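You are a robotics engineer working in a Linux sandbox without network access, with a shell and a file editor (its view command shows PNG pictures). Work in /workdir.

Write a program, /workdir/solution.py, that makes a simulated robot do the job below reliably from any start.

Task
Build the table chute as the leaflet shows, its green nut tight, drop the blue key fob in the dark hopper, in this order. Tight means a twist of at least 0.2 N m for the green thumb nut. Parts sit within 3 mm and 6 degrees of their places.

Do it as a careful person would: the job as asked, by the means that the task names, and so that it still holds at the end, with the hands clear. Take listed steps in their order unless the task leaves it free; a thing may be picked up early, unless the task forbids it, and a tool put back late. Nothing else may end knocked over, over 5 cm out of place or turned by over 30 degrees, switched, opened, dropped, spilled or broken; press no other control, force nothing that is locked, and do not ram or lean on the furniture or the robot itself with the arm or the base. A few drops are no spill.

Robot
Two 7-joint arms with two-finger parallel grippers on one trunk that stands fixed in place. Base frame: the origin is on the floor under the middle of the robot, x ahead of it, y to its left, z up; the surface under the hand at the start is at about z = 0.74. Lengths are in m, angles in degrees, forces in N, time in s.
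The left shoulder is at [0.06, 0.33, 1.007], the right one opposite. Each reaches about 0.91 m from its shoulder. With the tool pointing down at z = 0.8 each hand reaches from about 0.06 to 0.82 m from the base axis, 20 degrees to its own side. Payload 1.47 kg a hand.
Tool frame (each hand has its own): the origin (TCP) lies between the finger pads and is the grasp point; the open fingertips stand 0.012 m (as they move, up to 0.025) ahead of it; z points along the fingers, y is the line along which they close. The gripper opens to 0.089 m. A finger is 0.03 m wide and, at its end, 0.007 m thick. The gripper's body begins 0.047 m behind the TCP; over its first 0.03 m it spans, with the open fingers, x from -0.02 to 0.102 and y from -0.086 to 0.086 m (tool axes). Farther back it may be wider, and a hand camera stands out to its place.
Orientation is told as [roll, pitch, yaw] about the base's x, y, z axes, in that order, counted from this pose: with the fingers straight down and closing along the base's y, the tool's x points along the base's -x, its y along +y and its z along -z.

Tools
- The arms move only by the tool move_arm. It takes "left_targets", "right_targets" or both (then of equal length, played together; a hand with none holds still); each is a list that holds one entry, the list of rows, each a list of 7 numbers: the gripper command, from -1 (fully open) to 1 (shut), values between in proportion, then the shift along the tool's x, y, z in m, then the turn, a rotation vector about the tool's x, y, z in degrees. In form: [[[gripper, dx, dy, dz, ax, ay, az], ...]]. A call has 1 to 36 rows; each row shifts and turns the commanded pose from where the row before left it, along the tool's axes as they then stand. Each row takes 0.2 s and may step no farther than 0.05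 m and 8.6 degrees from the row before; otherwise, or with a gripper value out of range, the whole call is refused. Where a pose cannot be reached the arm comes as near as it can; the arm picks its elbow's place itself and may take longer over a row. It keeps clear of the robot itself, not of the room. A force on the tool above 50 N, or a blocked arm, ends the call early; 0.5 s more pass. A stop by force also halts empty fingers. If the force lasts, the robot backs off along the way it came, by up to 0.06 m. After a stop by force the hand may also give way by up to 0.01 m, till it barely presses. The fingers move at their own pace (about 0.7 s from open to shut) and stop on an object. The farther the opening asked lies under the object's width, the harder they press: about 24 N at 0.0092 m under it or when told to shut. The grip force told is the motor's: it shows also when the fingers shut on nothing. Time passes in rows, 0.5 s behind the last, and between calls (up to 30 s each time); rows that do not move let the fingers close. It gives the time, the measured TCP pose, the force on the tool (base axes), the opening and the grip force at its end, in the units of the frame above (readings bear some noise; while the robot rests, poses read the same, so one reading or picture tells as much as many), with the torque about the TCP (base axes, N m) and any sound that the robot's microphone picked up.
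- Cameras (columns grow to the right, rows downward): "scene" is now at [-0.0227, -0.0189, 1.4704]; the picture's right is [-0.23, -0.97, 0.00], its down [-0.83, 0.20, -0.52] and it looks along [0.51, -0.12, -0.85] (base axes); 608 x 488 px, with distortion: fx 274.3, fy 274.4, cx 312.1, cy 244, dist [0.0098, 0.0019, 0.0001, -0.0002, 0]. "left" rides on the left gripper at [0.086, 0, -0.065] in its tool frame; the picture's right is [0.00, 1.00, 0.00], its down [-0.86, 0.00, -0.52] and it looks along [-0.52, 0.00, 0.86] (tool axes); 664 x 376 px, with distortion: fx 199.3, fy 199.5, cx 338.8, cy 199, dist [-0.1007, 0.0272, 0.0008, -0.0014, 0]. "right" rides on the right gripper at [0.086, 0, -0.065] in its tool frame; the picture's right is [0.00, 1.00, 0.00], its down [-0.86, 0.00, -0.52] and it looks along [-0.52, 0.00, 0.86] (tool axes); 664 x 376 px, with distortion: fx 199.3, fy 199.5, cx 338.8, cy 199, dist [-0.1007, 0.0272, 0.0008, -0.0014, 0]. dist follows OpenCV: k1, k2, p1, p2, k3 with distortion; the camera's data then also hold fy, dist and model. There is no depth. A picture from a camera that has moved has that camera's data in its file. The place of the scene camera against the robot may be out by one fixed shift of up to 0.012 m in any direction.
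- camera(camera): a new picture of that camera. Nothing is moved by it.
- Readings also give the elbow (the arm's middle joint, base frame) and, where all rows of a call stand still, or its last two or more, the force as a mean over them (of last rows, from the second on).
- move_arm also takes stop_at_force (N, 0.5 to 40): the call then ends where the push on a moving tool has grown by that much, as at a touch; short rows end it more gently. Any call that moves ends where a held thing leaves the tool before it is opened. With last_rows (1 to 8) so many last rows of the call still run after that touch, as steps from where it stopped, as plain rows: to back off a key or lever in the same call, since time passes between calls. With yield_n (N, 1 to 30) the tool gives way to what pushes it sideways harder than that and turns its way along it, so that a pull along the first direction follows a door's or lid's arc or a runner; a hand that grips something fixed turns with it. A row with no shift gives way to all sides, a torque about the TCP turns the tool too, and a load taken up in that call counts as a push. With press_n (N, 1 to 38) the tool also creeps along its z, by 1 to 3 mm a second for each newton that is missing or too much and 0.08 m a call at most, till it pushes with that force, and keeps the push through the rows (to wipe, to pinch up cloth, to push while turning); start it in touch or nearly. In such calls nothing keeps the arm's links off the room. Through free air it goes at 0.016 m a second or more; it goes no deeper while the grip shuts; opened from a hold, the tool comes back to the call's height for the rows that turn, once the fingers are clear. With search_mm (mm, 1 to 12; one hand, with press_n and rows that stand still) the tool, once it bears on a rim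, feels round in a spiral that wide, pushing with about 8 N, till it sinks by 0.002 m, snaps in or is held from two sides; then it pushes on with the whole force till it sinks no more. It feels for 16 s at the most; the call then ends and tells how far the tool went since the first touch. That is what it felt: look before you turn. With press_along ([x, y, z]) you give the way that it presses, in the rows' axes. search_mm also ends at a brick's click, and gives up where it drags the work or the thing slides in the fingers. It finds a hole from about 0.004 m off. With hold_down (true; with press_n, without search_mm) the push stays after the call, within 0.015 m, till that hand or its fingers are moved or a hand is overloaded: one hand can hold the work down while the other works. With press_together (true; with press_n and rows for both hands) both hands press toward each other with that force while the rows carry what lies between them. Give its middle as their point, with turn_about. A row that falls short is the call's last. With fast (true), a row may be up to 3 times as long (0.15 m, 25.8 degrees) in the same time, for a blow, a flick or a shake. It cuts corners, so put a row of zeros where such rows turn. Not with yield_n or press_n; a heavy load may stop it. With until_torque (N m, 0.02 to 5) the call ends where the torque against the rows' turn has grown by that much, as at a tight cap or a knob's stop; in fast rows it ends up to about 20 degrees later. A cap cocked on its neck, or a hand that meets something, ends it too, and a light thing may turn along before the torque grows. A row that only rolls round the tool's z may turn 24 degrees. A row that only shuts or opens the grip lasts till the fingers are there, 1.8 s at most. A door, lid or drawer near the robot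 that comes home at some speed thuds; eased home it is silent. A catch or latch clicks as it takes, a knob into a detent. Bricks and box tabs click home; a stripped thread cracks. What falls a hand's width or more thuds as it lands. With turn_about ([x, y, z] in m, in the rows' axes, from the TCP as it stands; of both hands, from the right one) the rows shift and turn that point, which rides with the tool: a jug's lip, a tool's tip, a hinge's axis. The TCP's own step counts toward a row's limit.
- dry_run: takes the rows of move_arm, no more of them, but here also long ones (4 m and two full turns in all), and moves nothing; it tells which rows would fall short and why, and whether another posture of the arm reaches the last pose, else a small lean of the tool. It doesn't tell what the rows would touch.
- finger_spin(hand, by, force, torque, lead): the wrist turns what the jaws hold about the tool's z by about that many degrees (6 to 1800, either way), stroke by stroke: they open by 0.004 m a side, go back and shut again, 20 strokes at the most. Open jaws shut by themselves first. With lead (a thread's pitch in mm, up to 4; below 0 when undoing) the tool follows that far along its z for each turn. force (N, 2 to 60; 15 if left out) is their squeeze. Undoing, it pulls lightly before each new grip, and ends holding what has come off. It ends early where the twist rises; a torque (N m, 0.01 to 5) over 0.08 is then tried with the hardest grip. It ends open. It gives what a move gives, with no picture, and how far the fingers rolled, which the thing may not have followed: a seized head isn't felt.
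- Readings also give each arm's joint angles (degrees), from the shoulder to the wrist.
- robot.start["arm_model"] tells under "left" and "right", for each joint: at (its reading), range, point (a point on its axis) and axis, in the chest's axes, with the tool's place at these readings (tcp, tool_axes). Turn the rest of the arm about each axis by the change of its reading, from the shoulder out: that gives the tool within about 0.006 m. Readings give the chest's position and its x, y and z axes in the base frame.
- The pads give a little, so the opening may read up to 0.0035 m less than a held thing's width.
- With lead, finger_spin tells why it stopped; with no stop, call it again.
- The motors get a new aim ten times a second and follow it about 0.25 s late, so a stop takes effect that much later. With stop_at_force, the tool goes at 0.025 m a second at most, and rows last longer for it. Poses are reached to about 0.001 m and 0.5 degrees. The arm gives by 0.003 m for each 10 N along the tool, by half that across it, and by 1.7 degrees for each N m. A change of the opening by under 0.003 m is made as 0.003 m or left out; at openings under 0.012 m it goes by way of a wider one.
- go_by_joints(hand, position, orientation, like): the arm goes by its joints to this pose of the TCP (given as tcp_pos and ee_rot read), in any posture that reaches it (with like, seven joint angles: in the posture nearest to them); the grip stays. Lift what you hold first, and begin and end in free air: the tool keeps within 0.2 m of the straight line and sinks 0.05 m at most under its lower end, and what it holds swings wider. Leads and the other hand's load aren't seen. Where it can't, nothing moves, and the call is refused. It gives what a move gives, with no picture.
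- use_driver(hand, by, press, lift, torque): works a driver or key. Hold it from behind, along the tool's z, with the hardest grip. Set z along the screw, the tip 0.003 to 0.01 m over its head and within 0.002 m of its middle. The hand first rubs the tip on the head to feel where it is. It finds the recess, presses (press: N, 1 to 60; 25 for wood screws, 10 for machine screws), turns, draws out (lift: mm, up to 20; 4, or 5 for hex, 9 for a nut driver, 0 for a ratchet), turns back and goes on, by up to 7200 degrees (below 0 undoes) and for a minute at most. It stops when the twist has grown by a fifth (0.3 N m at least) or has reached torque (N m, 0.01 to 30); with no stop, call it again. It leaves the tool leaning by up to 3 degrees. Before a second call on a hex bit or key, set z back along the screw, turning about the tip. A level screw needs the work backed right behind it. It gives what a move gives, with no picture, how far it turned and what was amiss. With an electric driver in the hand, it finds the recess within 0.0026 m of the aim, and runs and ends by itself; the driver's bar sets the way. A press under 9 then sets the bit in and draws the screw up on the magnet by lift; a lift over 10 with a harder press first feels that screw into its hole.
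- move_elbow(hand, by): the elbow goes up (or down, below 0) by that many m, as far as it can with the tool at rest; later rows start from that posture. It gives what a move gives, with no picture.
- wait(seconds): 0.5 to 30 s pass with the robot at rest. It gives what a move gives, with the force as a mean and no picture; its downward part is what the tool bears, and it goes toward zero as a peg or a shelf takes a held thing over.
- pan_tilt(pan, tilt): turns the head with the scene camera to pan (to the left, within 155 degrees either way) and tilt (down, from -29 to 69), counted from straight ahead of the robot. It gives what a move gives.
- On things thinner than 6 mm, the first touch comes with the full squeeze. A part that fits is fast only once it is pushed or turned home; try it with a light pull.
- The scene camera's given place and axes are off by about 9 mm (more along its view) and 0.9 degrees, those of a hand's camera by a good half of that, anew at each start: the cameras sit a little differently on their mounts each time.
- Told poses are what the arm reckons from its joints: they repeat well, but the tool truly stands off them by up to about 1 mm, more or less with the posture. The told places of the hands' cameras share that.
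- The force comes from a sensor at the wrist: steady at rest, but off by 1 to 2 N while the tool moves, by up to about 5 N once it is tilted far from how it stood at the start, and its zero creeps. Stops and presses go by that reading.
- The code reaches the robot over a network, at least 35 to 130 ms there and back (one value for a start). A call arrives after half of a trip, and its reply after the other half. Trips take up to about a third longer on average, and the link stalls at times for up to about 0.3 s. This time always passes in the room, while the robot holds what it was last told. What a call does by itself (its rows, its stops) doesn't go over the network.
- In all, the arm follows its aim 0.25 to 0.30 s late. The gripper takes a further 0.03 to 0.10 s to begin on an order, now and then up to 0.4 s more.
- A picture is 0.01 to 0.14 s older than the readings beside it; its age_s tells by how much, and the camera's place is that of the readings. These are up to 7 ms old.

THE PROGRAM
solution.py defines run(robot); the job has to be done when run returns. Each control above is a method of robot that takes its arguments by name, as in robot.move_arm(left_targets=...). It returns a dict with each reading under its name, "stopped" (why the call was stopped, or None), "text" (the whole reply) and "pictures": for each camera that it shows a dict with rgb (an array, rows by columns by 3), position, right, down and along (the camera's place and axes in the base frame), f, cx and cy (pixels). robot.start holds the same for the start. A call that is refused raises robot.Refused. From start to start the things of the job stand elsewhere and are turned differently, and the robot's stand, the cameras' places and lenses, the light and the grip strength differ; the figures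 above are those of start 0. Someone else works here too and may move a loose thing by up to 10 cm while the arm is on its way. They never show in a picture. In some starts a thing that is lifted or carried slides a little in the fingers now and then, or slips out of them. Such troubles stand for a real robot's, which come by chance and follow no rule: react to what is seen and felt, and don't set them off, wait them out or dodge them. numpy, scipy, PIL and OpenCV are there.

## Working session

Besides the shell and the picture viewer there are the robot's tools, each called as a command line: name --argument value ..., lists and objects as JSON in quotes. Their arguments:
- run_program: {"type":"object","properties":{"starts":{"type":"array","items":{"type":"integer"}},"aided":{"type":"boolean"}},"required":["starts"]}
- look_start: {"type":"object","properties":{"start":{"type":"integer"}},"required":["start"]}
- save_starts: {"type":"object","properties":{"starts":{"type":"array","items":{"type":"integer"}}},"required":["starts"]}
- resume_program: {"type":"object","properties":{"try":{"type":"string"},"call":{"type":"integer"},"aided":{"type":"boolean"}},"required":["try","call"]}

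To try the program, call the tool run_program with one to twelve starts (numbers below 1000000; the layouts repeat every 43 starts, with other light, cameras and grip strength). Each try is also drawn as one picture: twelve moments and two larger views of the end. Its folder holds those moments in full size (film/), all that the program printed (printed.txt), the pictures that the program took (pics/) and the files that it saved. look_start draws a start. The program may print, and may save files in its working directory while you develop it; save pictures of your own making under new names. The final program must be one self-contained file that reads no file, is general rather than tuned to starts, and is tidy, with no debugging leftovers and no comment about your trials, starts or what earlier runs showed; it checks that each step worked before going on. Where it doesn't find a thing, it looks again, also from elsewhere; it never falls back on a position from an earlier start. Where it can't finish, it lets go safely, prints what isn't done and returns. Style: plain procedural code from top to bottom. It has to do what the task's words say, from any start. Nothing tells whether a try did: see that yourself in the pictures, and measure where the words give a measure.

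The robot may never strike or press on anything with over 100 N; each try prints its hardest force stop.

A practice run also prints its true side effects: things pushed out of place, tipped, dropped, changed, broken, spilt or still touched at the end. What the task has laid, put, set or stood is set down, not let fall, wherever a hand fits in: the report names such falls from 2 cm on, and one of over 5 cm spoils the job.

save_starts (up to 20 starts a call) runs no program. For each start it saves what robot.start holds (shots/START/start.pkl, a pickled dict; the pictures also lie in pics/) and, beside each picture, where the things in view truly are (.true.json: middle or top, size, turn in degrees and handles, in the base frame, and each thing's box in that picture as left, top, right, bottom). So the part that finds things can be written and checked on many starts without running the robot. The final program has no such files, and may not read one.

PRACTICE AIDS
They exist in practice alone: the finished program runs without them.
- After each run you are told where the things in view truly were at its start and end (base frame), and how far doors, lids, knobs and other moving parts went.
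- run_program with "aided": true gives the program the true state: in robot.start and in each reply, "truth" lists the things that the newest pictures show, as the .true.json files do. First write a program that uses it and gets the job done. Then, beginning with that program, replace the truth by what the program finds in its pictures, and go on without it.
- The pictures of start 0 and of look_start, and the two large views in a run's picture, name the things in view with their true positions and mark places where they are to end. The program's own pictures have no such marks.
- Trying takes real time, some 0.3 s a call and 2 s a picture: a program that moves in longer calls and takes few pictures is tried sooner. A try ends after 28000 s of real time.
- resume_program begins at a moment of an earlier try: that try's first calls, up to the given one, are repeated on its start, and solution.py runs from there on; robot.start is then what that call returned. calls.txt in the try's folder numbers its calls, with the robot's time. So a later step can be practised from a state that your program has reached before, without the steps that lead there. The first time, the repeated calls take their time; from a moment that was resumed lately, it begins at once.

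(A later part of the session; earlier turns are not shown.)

View /workdir/view/a.png

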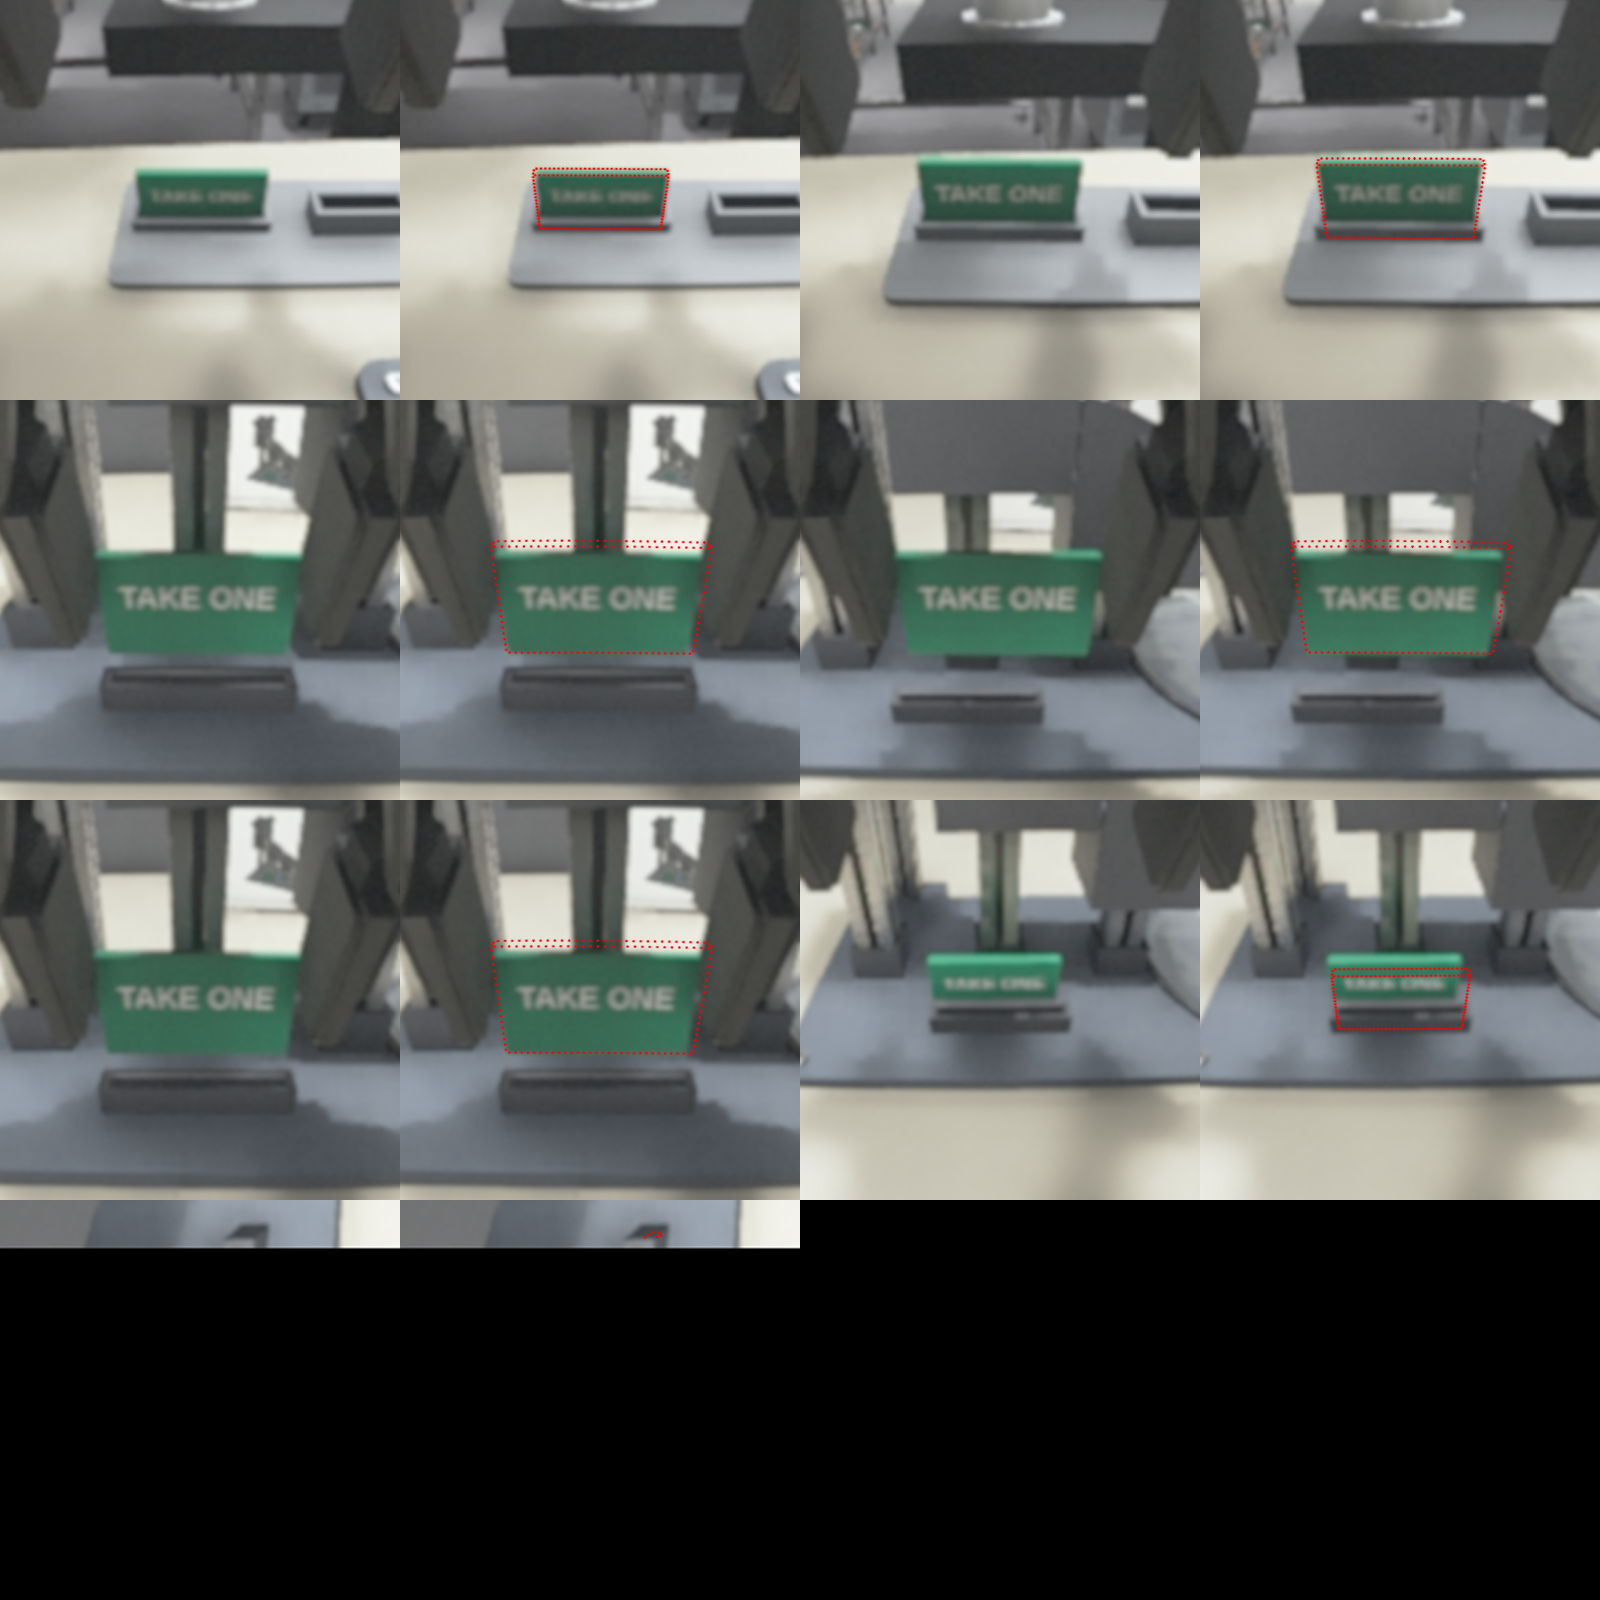

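```bash
cd /workdir; awk '$1>=505' runs/032_start1013/dev.txt | grep -v "\.look\|\.go_by_joints.*w8[89]\.[0-9] *$" | cut -c1-190 | head -150
```

```text
 505 1058.8    .go_by_joints r   dt3.8 dq97 off2 [ 484.8 -232.8  834.7] F [-0.8 -0.6 -0.2]  w58.1   
 506 1062.6    .go_by_joints r   dt2.7 dq98 off4 [ 413.5 -179.7  871.9] F [-0.7 -0.6 -0.3]  w58.1   
 507 1065.3    .move_arm r 2 {'stop_at_force': 6}  [ 439.1 -168.2  844.1] F [-0.5 -0.7  0. ]  w58.1   
 508 1067.7    .move_arm r 1   [ 439.  -168.3  844.2] F [-0.5 -0.7  0.1]  w58.1   
 509 1068.4    = has_slid False  held[ 0.6 -0.  -0.  -0.  -0.1  0. ] 
 509 1068.4    = plate_offset [ 0.6  0.6 -0. ] y-0  
 510 1068.4      .move_arm r 2 {'stop_at_force': 4}  [ 440.2 -168.4  837.7] F [-0.7 -0.5 -0.4]  w58.1   
 511 1070.0      .move_arm r 11 {'stop_at_force': 4}  [ 440.1 -168.5  827.7] F [-0.8 -1.2  0.3]  w58.1 row 5: touch  
 512 1071.6      .move_arm r 5 {'press_n': 7}  [ 440.3 -169.4  817.6] F [-0.8 -3.3  0.2]  w58.1   
 513 1073.2      .move_arm r 5 {'press_n': 12, 'search_mm': 4}  [ 438.8 -172.1  810.3] F [5.7 4.2 6.7]  w58.1   {'the right tool went since the first touch': [-0.0018, -0.0033, -0.0007]}
 514 1090.8      .move_arm r 5 {'press_n': 14}  [ 439.1 -172.2  810. ] F [ 4.1  3.3 13.5]  w58.1   
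 514 1092.3    = feel_home True seated-aim [-0.8 -3.4 -3.6] seated-global [-0.1 -2.9 -3.6] 
 515 1092.3    .move_arm r 2   [ 438.4 -172.2  811.6] F [ 8.6  4.5 -2.7]  w58.1   
 516 1093.3    .move_arm r 1   [ 438.5 -172.   811.7] F [-0.6 -0.6  0.2]  w77.9   
 517 1094.7    .move_arm r 3 {'stop_at_force': 8}  [ 434.9 -234.9  863.2] F [-0.7 -0.6  0. ]  w77.9   
 518 1098.7    = sits_home False  sup 0.59 
 519 1098.7    .move_arm r 1   [ 435.  -234.9  863.2] F [-0.7 -0.6  0. ]  w88.8   
 527 1113.4    = sits_home False  sup 0.45 
 527 1113.4  = put lost  cpu2
 527 1113.4  search_for  guard
 528 1113.4      .move_arm r 1   [ 375.9 -116.5  960. ] F [-0.6 -0.5  0.1]  w88.8   
 536 1127.7      = follow True  fob[ 0.2 -0.  -0.  -0.   0.   1.3] sup 0.65 
 536 1127.7      = find_again False  cpu14
 536 1127.7    = search_near False true [0 0 0] tilt None cpu14
 537 1127.7    .move_arm r 1   [ 375.7 -116.7  960.4] F [-0.4 -0.6  0.3]  w88.8   
 546 1158.1    = park True  
 547 1158.1    .move_arm l 1   [ 269.5  549.7 1129.9] F [-0.6  0.1 -0.2]  w88.8   
 555 1169.9    = find_again False  cpu4
 556 1175.6      = park True  
 557 1175.6      .move_arm r 1   [ 270.7 -550.2 1130.2] F [-0.4 -0.8  0.1]  w88.8   
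 565 1190.6      = follow True  fob[-0.4 -0.1 -0.   0.  -0.  -0.7] sup 0.63 
 565 1190.6      = find_again False  cpu26
 565 1190.6    = search_near False true [0 0 0] tilt None cpu27
 566 1190.6    .move_arm r 1   [370.2 -96.2 959.8] F [-0.3 -0.5  0.3]  w88.8   
 575 1230.5    .move_arm r 1   [ 403.  -131.6  999.8] F [-0.5 -0.7  0.3]  w88.8   
 584 1246.7    = park True  
 585 1246.7    .move_arm l 1   [ 269.9  550.  1129.9] F [-0.9  0.  -0.2]  w88.8   
 594 1256.8    .move_arm l 1   [ 413.4  171.1 1059.8] F [-0.7  0.1 -0.3]  w88.8   
 596 1259.7    .move_arm l 2 {'stop_at_force': 6}  [ 400.7  375.4 1000.5] F [-0.8  0.1 -0.4]  w88.8   
 603 1270.1    = find_again False  cpu4
 604 1277.1      = park True  
 605 1277.1      .move_arm r 1   [ 269.7 -549.6 1129.8] F [-0.2 -0.7  0.4]  w88.8   
 613 1292.4      = follow True  fob[ 0.1 -0.5 -0.  -0.  -0.   0. ] sup 0.61 
 613 1292.4      = find_again False  cpu25
 613 1292.4    = search_near False true [0 0 0] tilt None cpu26
 614 1292.4    .move_arm r 1   [370.2 -99.4 960.1] F [-0.4 -0.4  0.7]  w88.8   
 623 1331.5    .move_arm r 1   [429.6 -71.7 949.9] F [-0.6 -0.7  0.7]  w88.8   
 632 1345.8    .move_arm r 1   [ 431.7 -228.   949.6] F [-0.3 -0.6  0.8]  w88.8   
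 641 1361.8    = park True  
 642 1361.8    .move_arm l 1   [ 269.9  549.5 1129.6] F [-0.6  0.1 -0.6]  w88.8   
 651 1374.6    .move_arm l 1   [ 449.6  124.7 1040. ] F [-0.4  0.1 -0.5]  w88.8   
 653 1377.3    .move_arm l 2 {'stop_at_force': 6}  [ 439.9  285.5 1010.4] F [-0.5  0.2 -0.4]  w88.8   
 657 1383.1    .move_arm l 3   [ 492.9  292.9 1030.4] F [-0.5 -0.4 -0.2]  w88.8   
 659 1386.9    .move_arm l 2 {'stop_at_force': 6}  [ 503.2  236.8 1039.8] F [-0.6 -0.1 -0.2]  w88.8   
 663 1391.8    .move_arm l 1   [ 450.5  225.1 1040. ] F [-0.5 -0.1 -0.5]  w88.8   
 664 1392.6    .move_arm l 2   [ 451.2  225.  1079.7] F [-0.5 -0.1 -0.5]  w88.8   
 672 1402.4    = find_again False  cpu8
 673 1412.6      = park True  
 674 1412.6      .move_arm r 1   [ 269.9 -549.8 1130.2] F [-0.6 -0.7  0.8]  w88.8   
 682 1426.9      = follow True  fob[ 0.   0.1 -0.  -0.  -0.   0.4] sup 0.64 
 682 1426.9      = find_again False  cpu24
 682 1426.9    = search_near False true [0 0 0] tilt None cpu25
 683 1426.9      .move_arm r 1   [366.5 -99.8 959.8] F [-0.6 -0.6  0.5]  w88.8   
 691 1465.5      = find_again True  cpu11
 691 1465.5    = search_near True true [0 0 0] tilt None err [ 439.5 -141.6  791.9] tilt 4 cpu12
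 691 1465.5  = search_for True  cpu126
 691 1465.5  = next_move <guard right c1.4 w58 tilt 6/10 cam 89/90 open 78/78>  cpu2
 691 1465.5  take  <guard right c1.4 w58 tilt 6/10 cam 89/90 open 78/78>
 692 1465.5    .move_arm r 1   [366.5 -15.4 960.3] F [-0.2 -0.8  0.6]  w77.9   
 693 1480.0    .go_by_joints r   dt1.9 dq54 off1 [ 440.  -147.3  914. ] F [-0.2 -1.6  0.6]  w77.9   
 694 1481.9    = follow True  guard[ 0.   0.4 -1.4  1.8 -0.4  0.2] sup 0.83 
 695 1481.9    .move_arm r 3 {'stop_at_force': 5}  [ 439.1 -143.3  872.7] F [-0.1 -0.8  0.7]  w77.9   
 696 1484.4    = follow True  guard[ 1.5 -2.   2.  -3.1 -1.2  0.8] sup 0.70 
 697 1484.4    .move_arm r 3 {'stop_at_force': 5}  [ 439.5 -139.8  835.1] F [-0.5 -0.9  0.7]  w77.9   
 698 1486.9    .move_arm r 1   [ 439.7 -139.8  835.3] F [-0.2 -0.9  0.5]  w58.4   
 699 1488.6    .move_arm r 2 {'stop_at_force': 15}  [ 439.9 -139.4  875.5] F [-0.4 -0.5  0.6]  w58.4   
 700 1491.0    .move_arm r 1   [ 439.7 -139.5  875.2] F [-0.4 -0.7  0.7]  w58.4   
 700 1491.8  = take held  
 700 1491.8  put  <guard right c1.4 w58 tilt 10/10 cam 90/90 open 78/78>
 701 1491.8    .move_arm r 2 {'stop_at_force': 6}  [ 439.5 -145.5  865.3] F [-0.4 -0.8  0.3]  w58.4   
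 702 1493.0    .move_arm r 1   [ 439.7 -145.3  865.5] F [-0.4 -0.9  0.3]  w58.4   
 703 1493.8    = has_slid False  held[ 0.2 -0.3 -0.   0.   0.  -0. ] 
 703 1493.8    = plate_offset [ 0.1  0.4 -0. ] y0  
 704 1493.8      .move_arm r 2 {'stop_at_force': 4}  [ 439.9 -145.7  859.1] F [-0.3 -1.   0.5]  w58.4   
 705 1495.5      .move_arm r 11 {'stop_at_force': 4}  [ 440.3 -145.1  853.2] F [-0.4 -0.9  0.8]  w58.4 row 4: touch  
 706 1496.8      .move_arm r 5 {'press_n': 7}  [ 440.9 -144.8  853.1] F [-0.8 -1.4  5.9]  w58.4   
 707 1498.4      .move_arm r 5 {'press_n': 12, 'search_mm': 4}  [ 440.5 -145.8  835.7] F [-0.4 -0.9  1.4]  w58.1 row 5: it sank and bears again, or is held from two sides  {'the right tool w
 708 1502.5      .move_arm r 5 {'press_n': 14}  [ 440.7 -144.6  835.6] F [-6.  -1.2 13.6]  w58.1   
 708 1504.1    = feel_home True seated-aim [ 1.1  0.5 -0.4] seated-global [ 1.2  0.9 -0.4] 
 709 1504.1    .move_arm r 2   [ 440.7 -145.7  838.6] F [-0.8 -0.1  0. ]  w58.1   
 710 1505.1    .move_arm r 1   [ 440.8 -145.7  838.6] F [-0.6 -0.8  0.4]  w77.9   
 711 1506.0    .move_arm r 3 {'stop_at_force': 8}  [ 440.4 -160.   917.4] F [-0.4 -0.7  0.4]  w77.9   
 712 1510.0    = sits_home True  sup 0.90 
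 712 1510.0  = put home  
 712 1510.0  = next_move <sign right c4.2 w60 tilt 20/20 cam -1/180 open 80/80>  cpu4
 712 1510.0  take  <sign right c4.2 w60 tilt 20/20 cam -1/180 open 80/80>
 713 1510.0    .move_arm r 1   [ 440.3 -159.9  917.2] F [-0.6 -0.6  0.5]  w81.2   
 714 1514.6    .go_by_joints r   dt2.5 dq76 off1 [ 338.7 -351.   858.5] F [-0.5 -0.8  0.2]  w81.2   
 715 1517.1    = follow True  sign[ 0.9 -0.3 -0.  -0.   0.   0.2] sup 0.56 
 716 1517.1    .move_arm r 3 {'stop_at_force': 5}  [ 325.7 -351.2  820.9] F [-0.5 -0.8  0.6]  w81.2   
 717 1519.5    = follow True  sign[-0.2  0.2 -0.  -0.   0.   0.5] sup 0.54 
 718 1519.5    .move_arm r 3 {'stop_at_force': 5}  [ 311.8 -351.2  783.3] F [-0.3 -0.8  0.5]  w80.9   
 719 1522.0    .move_arm r 1   [ 311.8 -351.3  783.5] F [-0.2 -0.8  0.6]  w60.1   
 720 1523.7    .move_arm r 2 {'stop_at_force': 15}  [ 311.9 -351.1  823.2] F [-0.7 -0.6  0.1]  w60.1   
 721 1526.1    .move_arm r 1   [ 312.2 -351.1  823.2] F [-0.6 -0.6  0.1]  w60.1   
 721 1526.8  = take held  
 721 1526.8  put  <sign right c4.2 w60 tilt 20/20 cam 90/180 open 80/80>
 722 1526.8    .go_by_joints r   dt2.4 dq110 off71 [ 417.5 -196.4  917.7] F [-1.1  4.4  2.9]  w0.0 stopped: the held thing left the tool  {'heard': 'thud', 'stopped (right hand)': 'the held 
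 723 1529.2    .move_arm r 1   [ 417.5 -206.   913.7] F [-0.3 -0.7  0.6]  w0.0   
 723 1529.9  = put lost  
 723 1529.9  search_for  sign
 724 1529.9      .move_arm r 1   [ 417.5 -206.2  913.7] F [-0.3 -0.5  0.6]  w88.8   
 730 1538.8      = follow True  fob[ 0.2  0.7 -0.  -0.  -0.   1. ] sup 0.62 
 730 1538.8        = follow True  print board[ 0.1  0.7 -0.   0.  -0.  -0. ] sup 0.75 
 730 1538.8      = find_again True  cpu2
 730 1538.8    = search_near True true [0 0 0] tilt None err [ 366.7 -198.3  742.4] tilt 90 cpu2
 730 1538.8  = search_for True  cpu2
 730 1538.8    = in_the_way None  
 730 1538.8  = next_move <sign left c27.4 w60 tilt 50/50 cam 37/90 open 80/80> TABLE [264.9 118.1 742.4]  cpu4
 730 1538.8  take  <sign left c27.4 w60 tilt 50/50 cam 37/90 open 80/80> TABLE [264.9 118.1 742.4]
 731 1547.2    = park True  
 732 1547.2    .move_arm l 1   [ 270.1  550.3 1130.1] F [-0.5 -0.2 -0.6]  w79.9   
 733 1548.2    .move_arm l 4   [ 269.8  549.7 1249.7] F [-0.6  0.  -0.8]  w79.9   
 734 1549.7    .go_by_joints l   dt1.7 dq48 off3 [ 471.8  263.7 1247.9] F [-1.7 -0.3  1.4]  w79.9   
 735 1551.4    .go_by_joints l   dt1.6 dq47 off2 [ 328.  -122.4 1210.8] F [-2.1 -1.3  1. ]  w79.9   
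 736 1553.0    .move_arm l 10   [ 371.4 -194.6  886.1] F [-1.6 -1.4  1.5]  w79.9   
 737 1555.6    .move_arm l 2 {'stop_at_force': 6}  [ 371.1 -194.7  846.6] F [-1.8 -1.4  1.3]  w79.9   
 738 1558.0    = follow True  sign[-0.2 -1.4 -0.   0.   0.  -0.5] sup 0.90 
 739 1558.0    .move_arm l 3 {'stop_at_force': 5}  [ 371.1 -196.4  806.9] F [-1.8 -1.2  1.3]  w79.9   
 740 1560.5    = follow True  sign[-0.2 -0.5  0.  -0.  -0.  -0.2] sup 0.86 
 741 1560.5    .move_arm l 3 {'stop_at_force': 5}  [ 370.4 -197.   766.8] F [-1.6 -1.2  1.3]  w79.9   
 742 1562.9    .move_arm l 1   [ 370.4 -197.1  766.9] F [-1.5 -1.2  1.3]  w60.1   
 743 1564.5    .move_arm l 2 {'stop_at_force': 15}  [ 371.2 -197.   807. ] F [-1.7 -1.4  1.1]  w60.1   
 744 1566.8    .move_arm l 1   [ 371.2 -197.1  806.9] F [-1.8 -1.3  1. ]  w60.1   
 744 1567.6  = take held  
 744 1567.6  put  <sign left c27.4 w60 tilt 140/50 cam -90/90 open 80/80> TABLE [264.9 118.1 742.4]
 745 1567.6    .move_arm l 2   [ 371.9 -196.8  847.9] F [-1.7 -1.2  1.2]  w60.1   
 746 1568.9    .go_by_joints l   dt2.3 dq64 off3 [265.  140.6 866.6] F [-0.7 -0.6  1.4]  w60.1   
 747 1571.2    .move_arm l 2   [265.5 140.2 826.9] F [-0.7 -0.9  1.4]  w60.1   
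 748 1572.1    .move_arm l 2 {'stop_at_force': 6}  [265.  140.1 786.6] F [-0.8 -0.8  1.3]  w60.1   
 749 1574.5    .move_arm l 1   [265.  140.1 786.7] F [-0.8 -0.9  1.4]  w60.1   
 750 1575.3    = has_slid False  held[ 0.1  0.4  0.   0.   0.  -0. ] 
 751 1575.3    .move_arm l 2 {'stop_at_force': 4}  [264.9 140.3 776.8] F [-0.6 -0.8  1.4]  w60.1   
 752 1576.9    .move_arm l 7 {'stop_at_force': 4}  [265.1 140.2 766.6] F [-0.8 -0.6  2.1]  w60.1 row 6: touch  
 753 1578.7    .move_arm l 2   [265.1 140.3 766.7] F [-0.8 -0.7  2. ]  w60.1   
 754 1579.6    .move_arm l 1   [265.1 140.3 766.6] F [-0.8 -0.6  1.5]  w79.9   
 755 1580.6    .move_arm l 3 {'stop_at_force': 8}  [264.3  78.9 817.8] F [-0.7 -0.4  1.5]  w79.9   
 755 1584.6  = put again  
 755 1584.6    = in_the_way None  
 755 1584.6  = next_move <sign right c11.9 w60 tilt 40/50 cam 90/-0 open 80/80>  cpu6
```

View /workdir/runs/032_start1013/film.png

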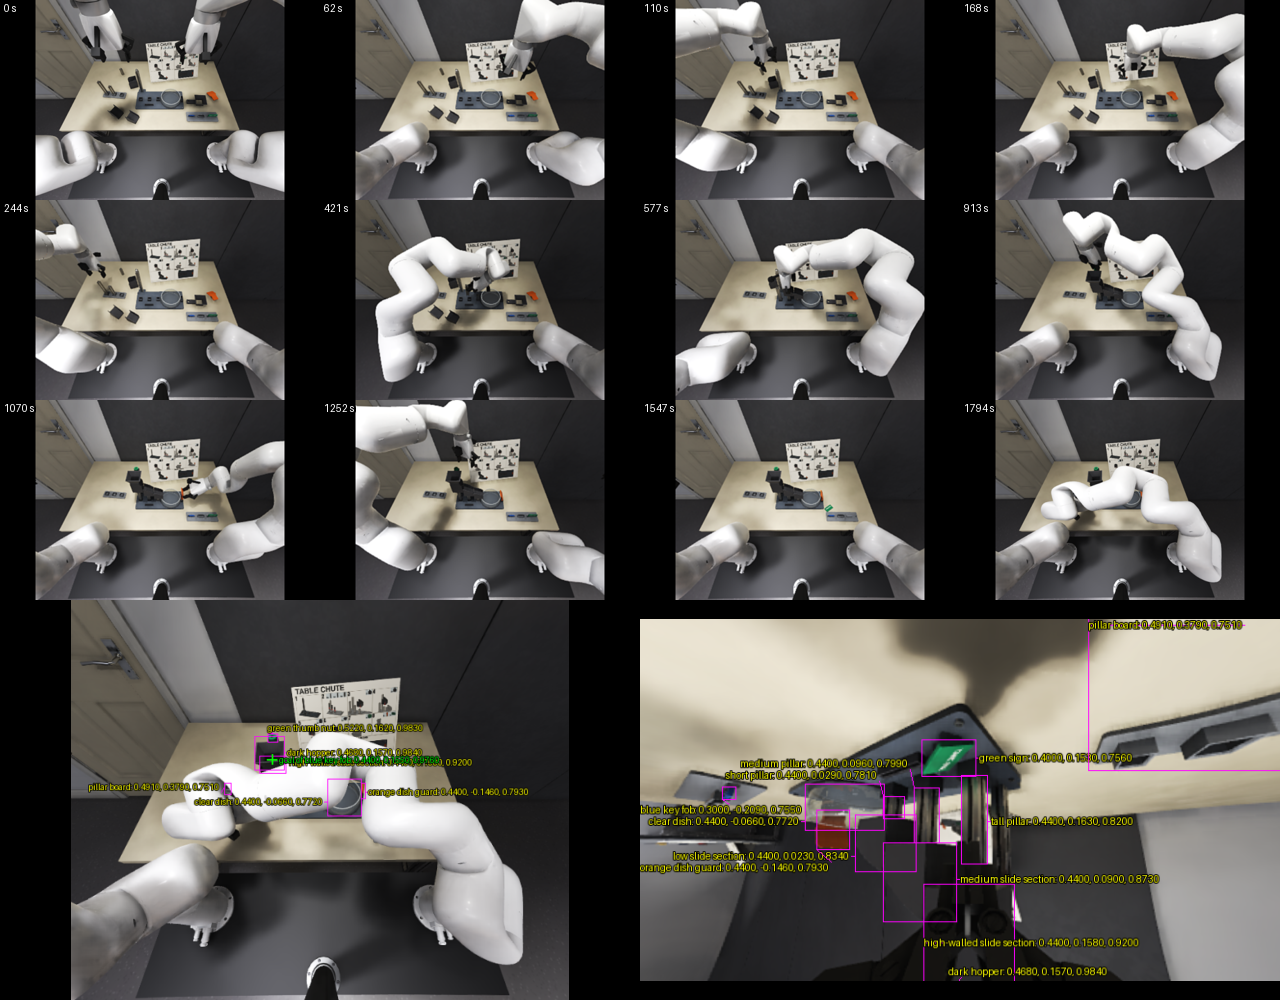

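```bash
cd /workdir; awk '$1>=755' runs/032_start1013/dev.txt | cut -c1-200 | head -110; awk '$1>=494 && $1<=505' runs/032_start1013/dev.txt | cut -c1-200
```

```text
 755 1580.6    .move_arm l 3 {'stop_at_force': 8}  [264.3  78.9 817.8] F [-0.7 -0.4  1.5]  w79.9   
 755 1584.6  = put again  
 755 1584.6    = in_the_way None  
 755 1584.6  = next_move <sign right c11.9 w60 tilt 40/50 cam 90/-0 open 80/80>  cpu6
 755 1584.6  take  <sign right c11.9 w60 tilt 40/50 cam 90/-0 open 80/80>
 756 1584.6      .move_arm l 7   [ 264.1   78.6 1057.8] F [-0.9 -0.8  1.4]  w79.9   
 757 1592.8      .go_by_joints l   dt3.0 dq110 off0 [ 269.5  549.8 1129.8] F [-0.5  0.1 -0.8]  w79.9   
 757 1595.8    = park True  
 758 1595.8    .move_arm r 1   [ 270.4 -550.1 1130.3] F [-0.2 -0.9  0.7]  w79.5   
 759 1596.7    .go_by_joints r   dt3.2 dq118 off3 [ 215.3   31.4 1172.3] F [-0.2 -0.5  0.9]  w79.5   
 760 1599.9    .move_arm r 10   [264.9 145.7 887.3] F [-0.6 -0.7  0.8]  w79.5   
 761 1602.5    .move_arm r 2 {'stop_at_force': 6}  [264.6 146.1 847.2] F [-0.4 -0.7  1.1]  w79.5   
 762 1604.9    .look right 
 762 1604.9    = follow True  sign[-0.4  1.  -0.   0.   0.   0.4] sup 0.75 
 763 1604.9    .move_arm r 3 {'stop_at_force': 5}  [264.9 146.5 807.6] F [-0.4 -0.8  1.1]  w79.5   
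 764 1607.3    .look right 
 764 1607.3    = follow True  sign[-0.1 -1.  -0.   0.  -0.  -0.1] sup 0.77 
 765 1607.3    .move_arm r 3 {'stop_at_force': 5}  [264.4 146.  767.1] F [-0.3 -0.8  0.7]  w79.5   
 766 1609.8    .move_arm r 1   [264.4 146.1 767.4] F [-0.5 -0.8  0.9]  w60.1   
 767 1611.5    .move_arm r 2 {'stop_at_force': 15}  [264.3 145.5 807.1] F [-0.3 -0.8  0.8]  w60.1   
 768 1613.9    .move_arm r 1   [264.4 145.5 807. ] F [-0.3 -0.8  0.7]  w60.1   
 768 1614.7  = take held  
 768 1614.7  put  <sign right c11.9 w60 tilt 50/50 cam 90/-0 open 80/80>
 769 1614.7    .move_arm r 2   [264.5 145.6 847.5] F [-0.6 -0.9  0.7]  w60.1   
 770 1615.9    .go_by_joints r   dt3.7 dq132 off2 [336.7  97.1 904. ] F [-0.4 -0.8  0.9]  w60.1   
 771 1619.6    .move_arm r 3   [367.5  97.1 838.5] F [-0.3 -0.9  0.8]  w60.1   
 772 1620.8    .move_arm r 2 {'stop_at_force': 6}  [367.5  96.4 799. ] F [-0.6 -0.9  0.7]  w60.1   
 773 1623.2    .move_arm r 1   [367.6  96.4 799.1] F [-0.6 -1.   0.6]  w60.1   
 774 1623.9    .look right 
 774 1623.9    = has_slid True  
 775 1623.9    .move_arm r 2   [367.5  96.6 839.5] F [-0.4 -0.6  0.5]  w60.1   
 776 1625.5    .look right 
 776 1625.5    = has_slid True  held[-2.9 -0.3  4.4  0.   0.7 -0. ] 
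 776 1625.5    = goal_for_held <sign right c4.6 w60 tilt 49/49 cam 90/-0 open 80/80>  
 777 1625.5    .move_arm r 3   [336.4  96.6 905.6] F [-0.3 -1.   0.6]  w60.1   
 778 1627.6    .go_by_joints r   dt1.0 dq12 off1 [335.5  96.6 910.1] F [-0.1 -1.1  0.5]  w60.1   
 779 1628.6    .move_arm r 3   [366.2  96.3 844.5] F [-0.5 -1.   0.6]  w0.0 row 3: the held thing left the tool  
 780 1630.0    .move_arm r 1   [366.1  96.2 844.4] F [-0.5 -1.   0.6]  w0.0   
 780 1630.8  = put lost  cpu2
 780 1630.8  search_for  sign
 781 1630.8        .move_arm r 11   [ 336.4   96.8 1230.4] F [-0.1 -0.8  0.8]  w0.0   
 782 1633.8        .go_by_joints r   dt1.7 dq47 off1 [ 466.  -313.  1234.6] F [ 0.2 -1.4  0.7]  w0.0   
 783 1635.5        .go_by_joints r   dt2.4 dq42 off0 [ 271.  -550.1 1250.1] F [-0.1 -0.7  0.4]  w0.0   
 784 1637.9        .move_arm r 3   [ 269.5 -550.5 1170.8] F [-0.4 -0.7  0.5]  w0.0   
 785 1639.9        .move_arm r 2 {'stop_at_force': 6}  [ 270.3 -550.  1130. ] F [-0.3 -1.1  0.4]  w0.0   
 785 1642.2      = park True  
 786 1642.2      .move_arm l 1   [ 270.4  549.9 1130.2] F [-0.6  0.2 -0.6]  w88.8   
 787 1643.2      .go_by_joints l   dt2.0 dq62 off2 [ 362.6  164.8 1049.6] F [-0.4  0.1 -0.7]  w88.8   
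 788 1645.2      .look left 
 789 1645.2      .go_by_joints l   dt2.6 dq82 off2 [ 435.8  105.  1049.7] F [-0.4  0.  -0.6]  w88.8   
 790 1647.8      .look left 
 791 1647.8      .go_by_joints l   dt2.4 dq78 off1 [ 375.8   26.3 1039.8] F [-0.5  0.2 -0.5]  w88.8   
 792 1650.2      .move_arm l 2   [ 375.7   26.8 1000.2] F [-0.5  0.  -0.7]  w88.8   
 793 1651.2      .move_arm l 2 {'stop_at_force': 6}  [376.   27.1 960.3] F [-0.7  0.2 -0.4]  w88.8   
 794 1653.6      .look left 
 795 1653.6      .go_by_joints l   dt2.5 dq85 off2 [297.3  81.6 959.8] F [-0.6  0.1 -0.7]  w88.8   
 796 1656.1      .look left 
 796 1656.1        = follow True  print board[-1.2 -0.6 -0.   0.   0.  -0. ] sup 0.73 
 796 1656.1      = find_again True  cpu7
 796 1656.1    = search_near True true [0 0 0] tilt None err [392.6 149.3 765.5] tilt 123 cpu8
 796 1656.1  = search_for True  cpu8
 796 1656.1    = in_the_way None  cpu6
 796 1656.1  = next_move <SHOVE sign right c2.9 tilt 45 by [-10.  -17.3   0. ]>  cpu111
 796 1656.1  shove  <SHOVE sign right c2.9 tilt 45 by [-10.  -17.3   0. ]>
 797 1656.1      .move_arm l 3   [ 296.9   81.5 1040.2] F [-0.5  0.1 -0.7]  w88.8   
 798 1687.4      .go_by_joints l   dt2.2 dq76 off1 [ 270.   550.3 1129.9] F [-0.3  0.  -0.8]  w88.8   
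 798 1689.6    = park True  
 799 1689.6    .move_arm r 1   [ 270.2 -549.9 1130.2] F [-0.5 -0.6  0.4]  w0.0   
 800 1690.4    .move_arm r 4   [ 270.2 -549.6 1250.4] F [-0.3 -0.7  0. ]  w0.0   
 801 1691.9    .go_by_joints r   dt2.7 dq90 off8 [ 488.5 -292.4 1201. ] F [-0.3 -0.9  0.2]  w0.0   
 802 1694.6    .go_by_joints r   dt2.5 dq90 off0 [ 349.2  143.5 1125. ] F [ 0.  -0.9  0.4]  w0.0   
 803 1697.1    .move_arm r 10   [351.7 205.5 868.2] F [-0.2 -0.7  0.5]  w0.0   {'right hand out of reach, approached as far as the arm can': 'row 8 (row 8: the arm would meet the other arm; short by 0
 803 1700.1  = shove again  
 803 1700.1    = in_the_way None  cpu7
 803 1700.1  = next_move <SHOVE sign right c2.9 tilt 45 by [-10.  -17.3   0. ]>  cpu110
 803 1700.1  shove  <SHOVE sign right c2.9 tilt 45 by [-10.  -17.3   0. ]>
 804 1700.1    .move_arm r 1   [351.3 206.6 868. ] F [-0.4 -0.6  0.5]  w0.0   
 805 1731.7    !REFUSED go_by_joints it found no way there; nothing moved
 806 1731.7    !REFUSED go_by_joints it found no way there; nothing moved
 807 1731.7    !REFUSED go_by_joints it found no way there; nothing moved
 808 1731.7    !REFUSED go_by_joints it found no way there; nothing moved
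 808 1731.7  = shove again  
 808 1731.7    = in_the_way None  cpu7
 808 1731.7  = next_move <SHOVE sign right c2.9 tilt 45 by [-10.  -17.3   0. ]>  cpu114
 808 1731.7  shove  <SHOVE sign right c2.9 tilt 45 by [-10.  -17.3   0. ]>
 809 1731.7    .move_arm r 1   [351.4 206.6 868.2] F [-0.2 -0.6  0.4]  w0.0   
 810 1762.8    !REFUSED go_by_joints it found no way there; nothing moved
 811 1762.8    !REFUSED go_by_joints it found no way there; nothing moved
 812 1762.8    !REFUSED go_by_joints it found no way there; nothing moved
 813 1762.8    !REFUSED go_by_joints it found no way there; nothing moved
 813 1762.8  = shove again  
 813 1762.8    = in_the_way None  cpu6
 813 1762.8  = next_move <SHOVE sign right c2.9 tilt 45 by [-10.  -17.3   0. ]>  cpu111
 813 1762.8  shove  <SHOVE sign right c2.9 tilt 45 by [-10.  -17.3   0. ]>
 814 1762.8    .move_arm r 1   [351.4 206.6 868.2] F [-0.2 -0.5  0.5]  w0.0   
 815 1793.9    !REFUSED go_by_joints it found no way there; nothing moved
 816 1793.9    !REFUSED go_by_joints it found no way there; nothing moved
 817 1793.9    !REFUSED go_by_joints it found no way there; nothing moved
 818 1793.9    !REFUSED go_by_joints it found no way there; nothing moved
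 818 1793.9  = shove again  
 818 1793.9    = in_the_way None  cpu6
 818 1793.9  = next_move None  cpu13
 818 1793.9  = park False  cpu1
 494 1040.4    .look right 
 494 1040.4    = sits_home True  sup 0.76 
 494 1040.4  = put home  cpu1
 494 1040.4  = next_move <guard right c5.5 w58 tilt 32/50 cam -88/90 open 78/78>  cpu4
 494 1040.4  take  <guard right c5.5 w58 tilt 32/50 cam -88/90 open 78/78>
 495 1040.4    .move_arm r 1   [ 520.5  145.6 1084.6] F [-0.4 -0.5  0. ]  w77.5   
 496 1045.5    .go_by_joints r   dt3.0 dq67 off0 [ 565.2 -323.7  839.4] F [-0.6 -0.6  0.3]  w77.5   
 497 1048.5    .look right 
 497 1048.5    = follow True  guard[ 0.4  1.8 -0.3  1.   0.4 -0. ] sup 0.87 
 498 1048.5    .move_arm r 3 {'stop_at_force': 5}  [ 565.  -301.1  804.1] F [-0.4 -0.7  0. ]  w77.5   
 499 1051.2    .look right 
 499 1051.2    = follow True  guard[ 0.   0.3  0.   0.   0.  -0.1] sup 0.76 
 500 1051.2    .move_arm r 3 {'stop_at_force': 5}  [ 564.8 -280.2  770. ] F [-0.4 -0.3  0.3]  w77.5   
 501 1053.9    .move_arm r 1   [ 564.8 -280.3  770.2] F [-0.5 -0.4  0.3]  w58.1   
 502 1055.6    .move_arm r 2 {'stop_at_force': 15}  [ 565.2 -280.3  810.3] F [-1.  -0.6 -0.3]  w58.1   
 503 1058.0    .move_arm r 1   [ 565.3 -280.2  810.2] F [-0.9 -0.5 -0.2]  w58.1   
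 503 1058.8  = take held  
 503 1058.8  put  <guard right c5.5 w58 tilt 50/50 cam 90/90 open 78/78>
 504 1058.8    !REFUSED go_by_joints it found no way there; nothing moved
 505 1058.8    .go_by_joints r   dt3.8 dq97 off2 [ 484.8 -232.8  834.7] F [-0.8 -0.6 -0.2]  w58.1   
```

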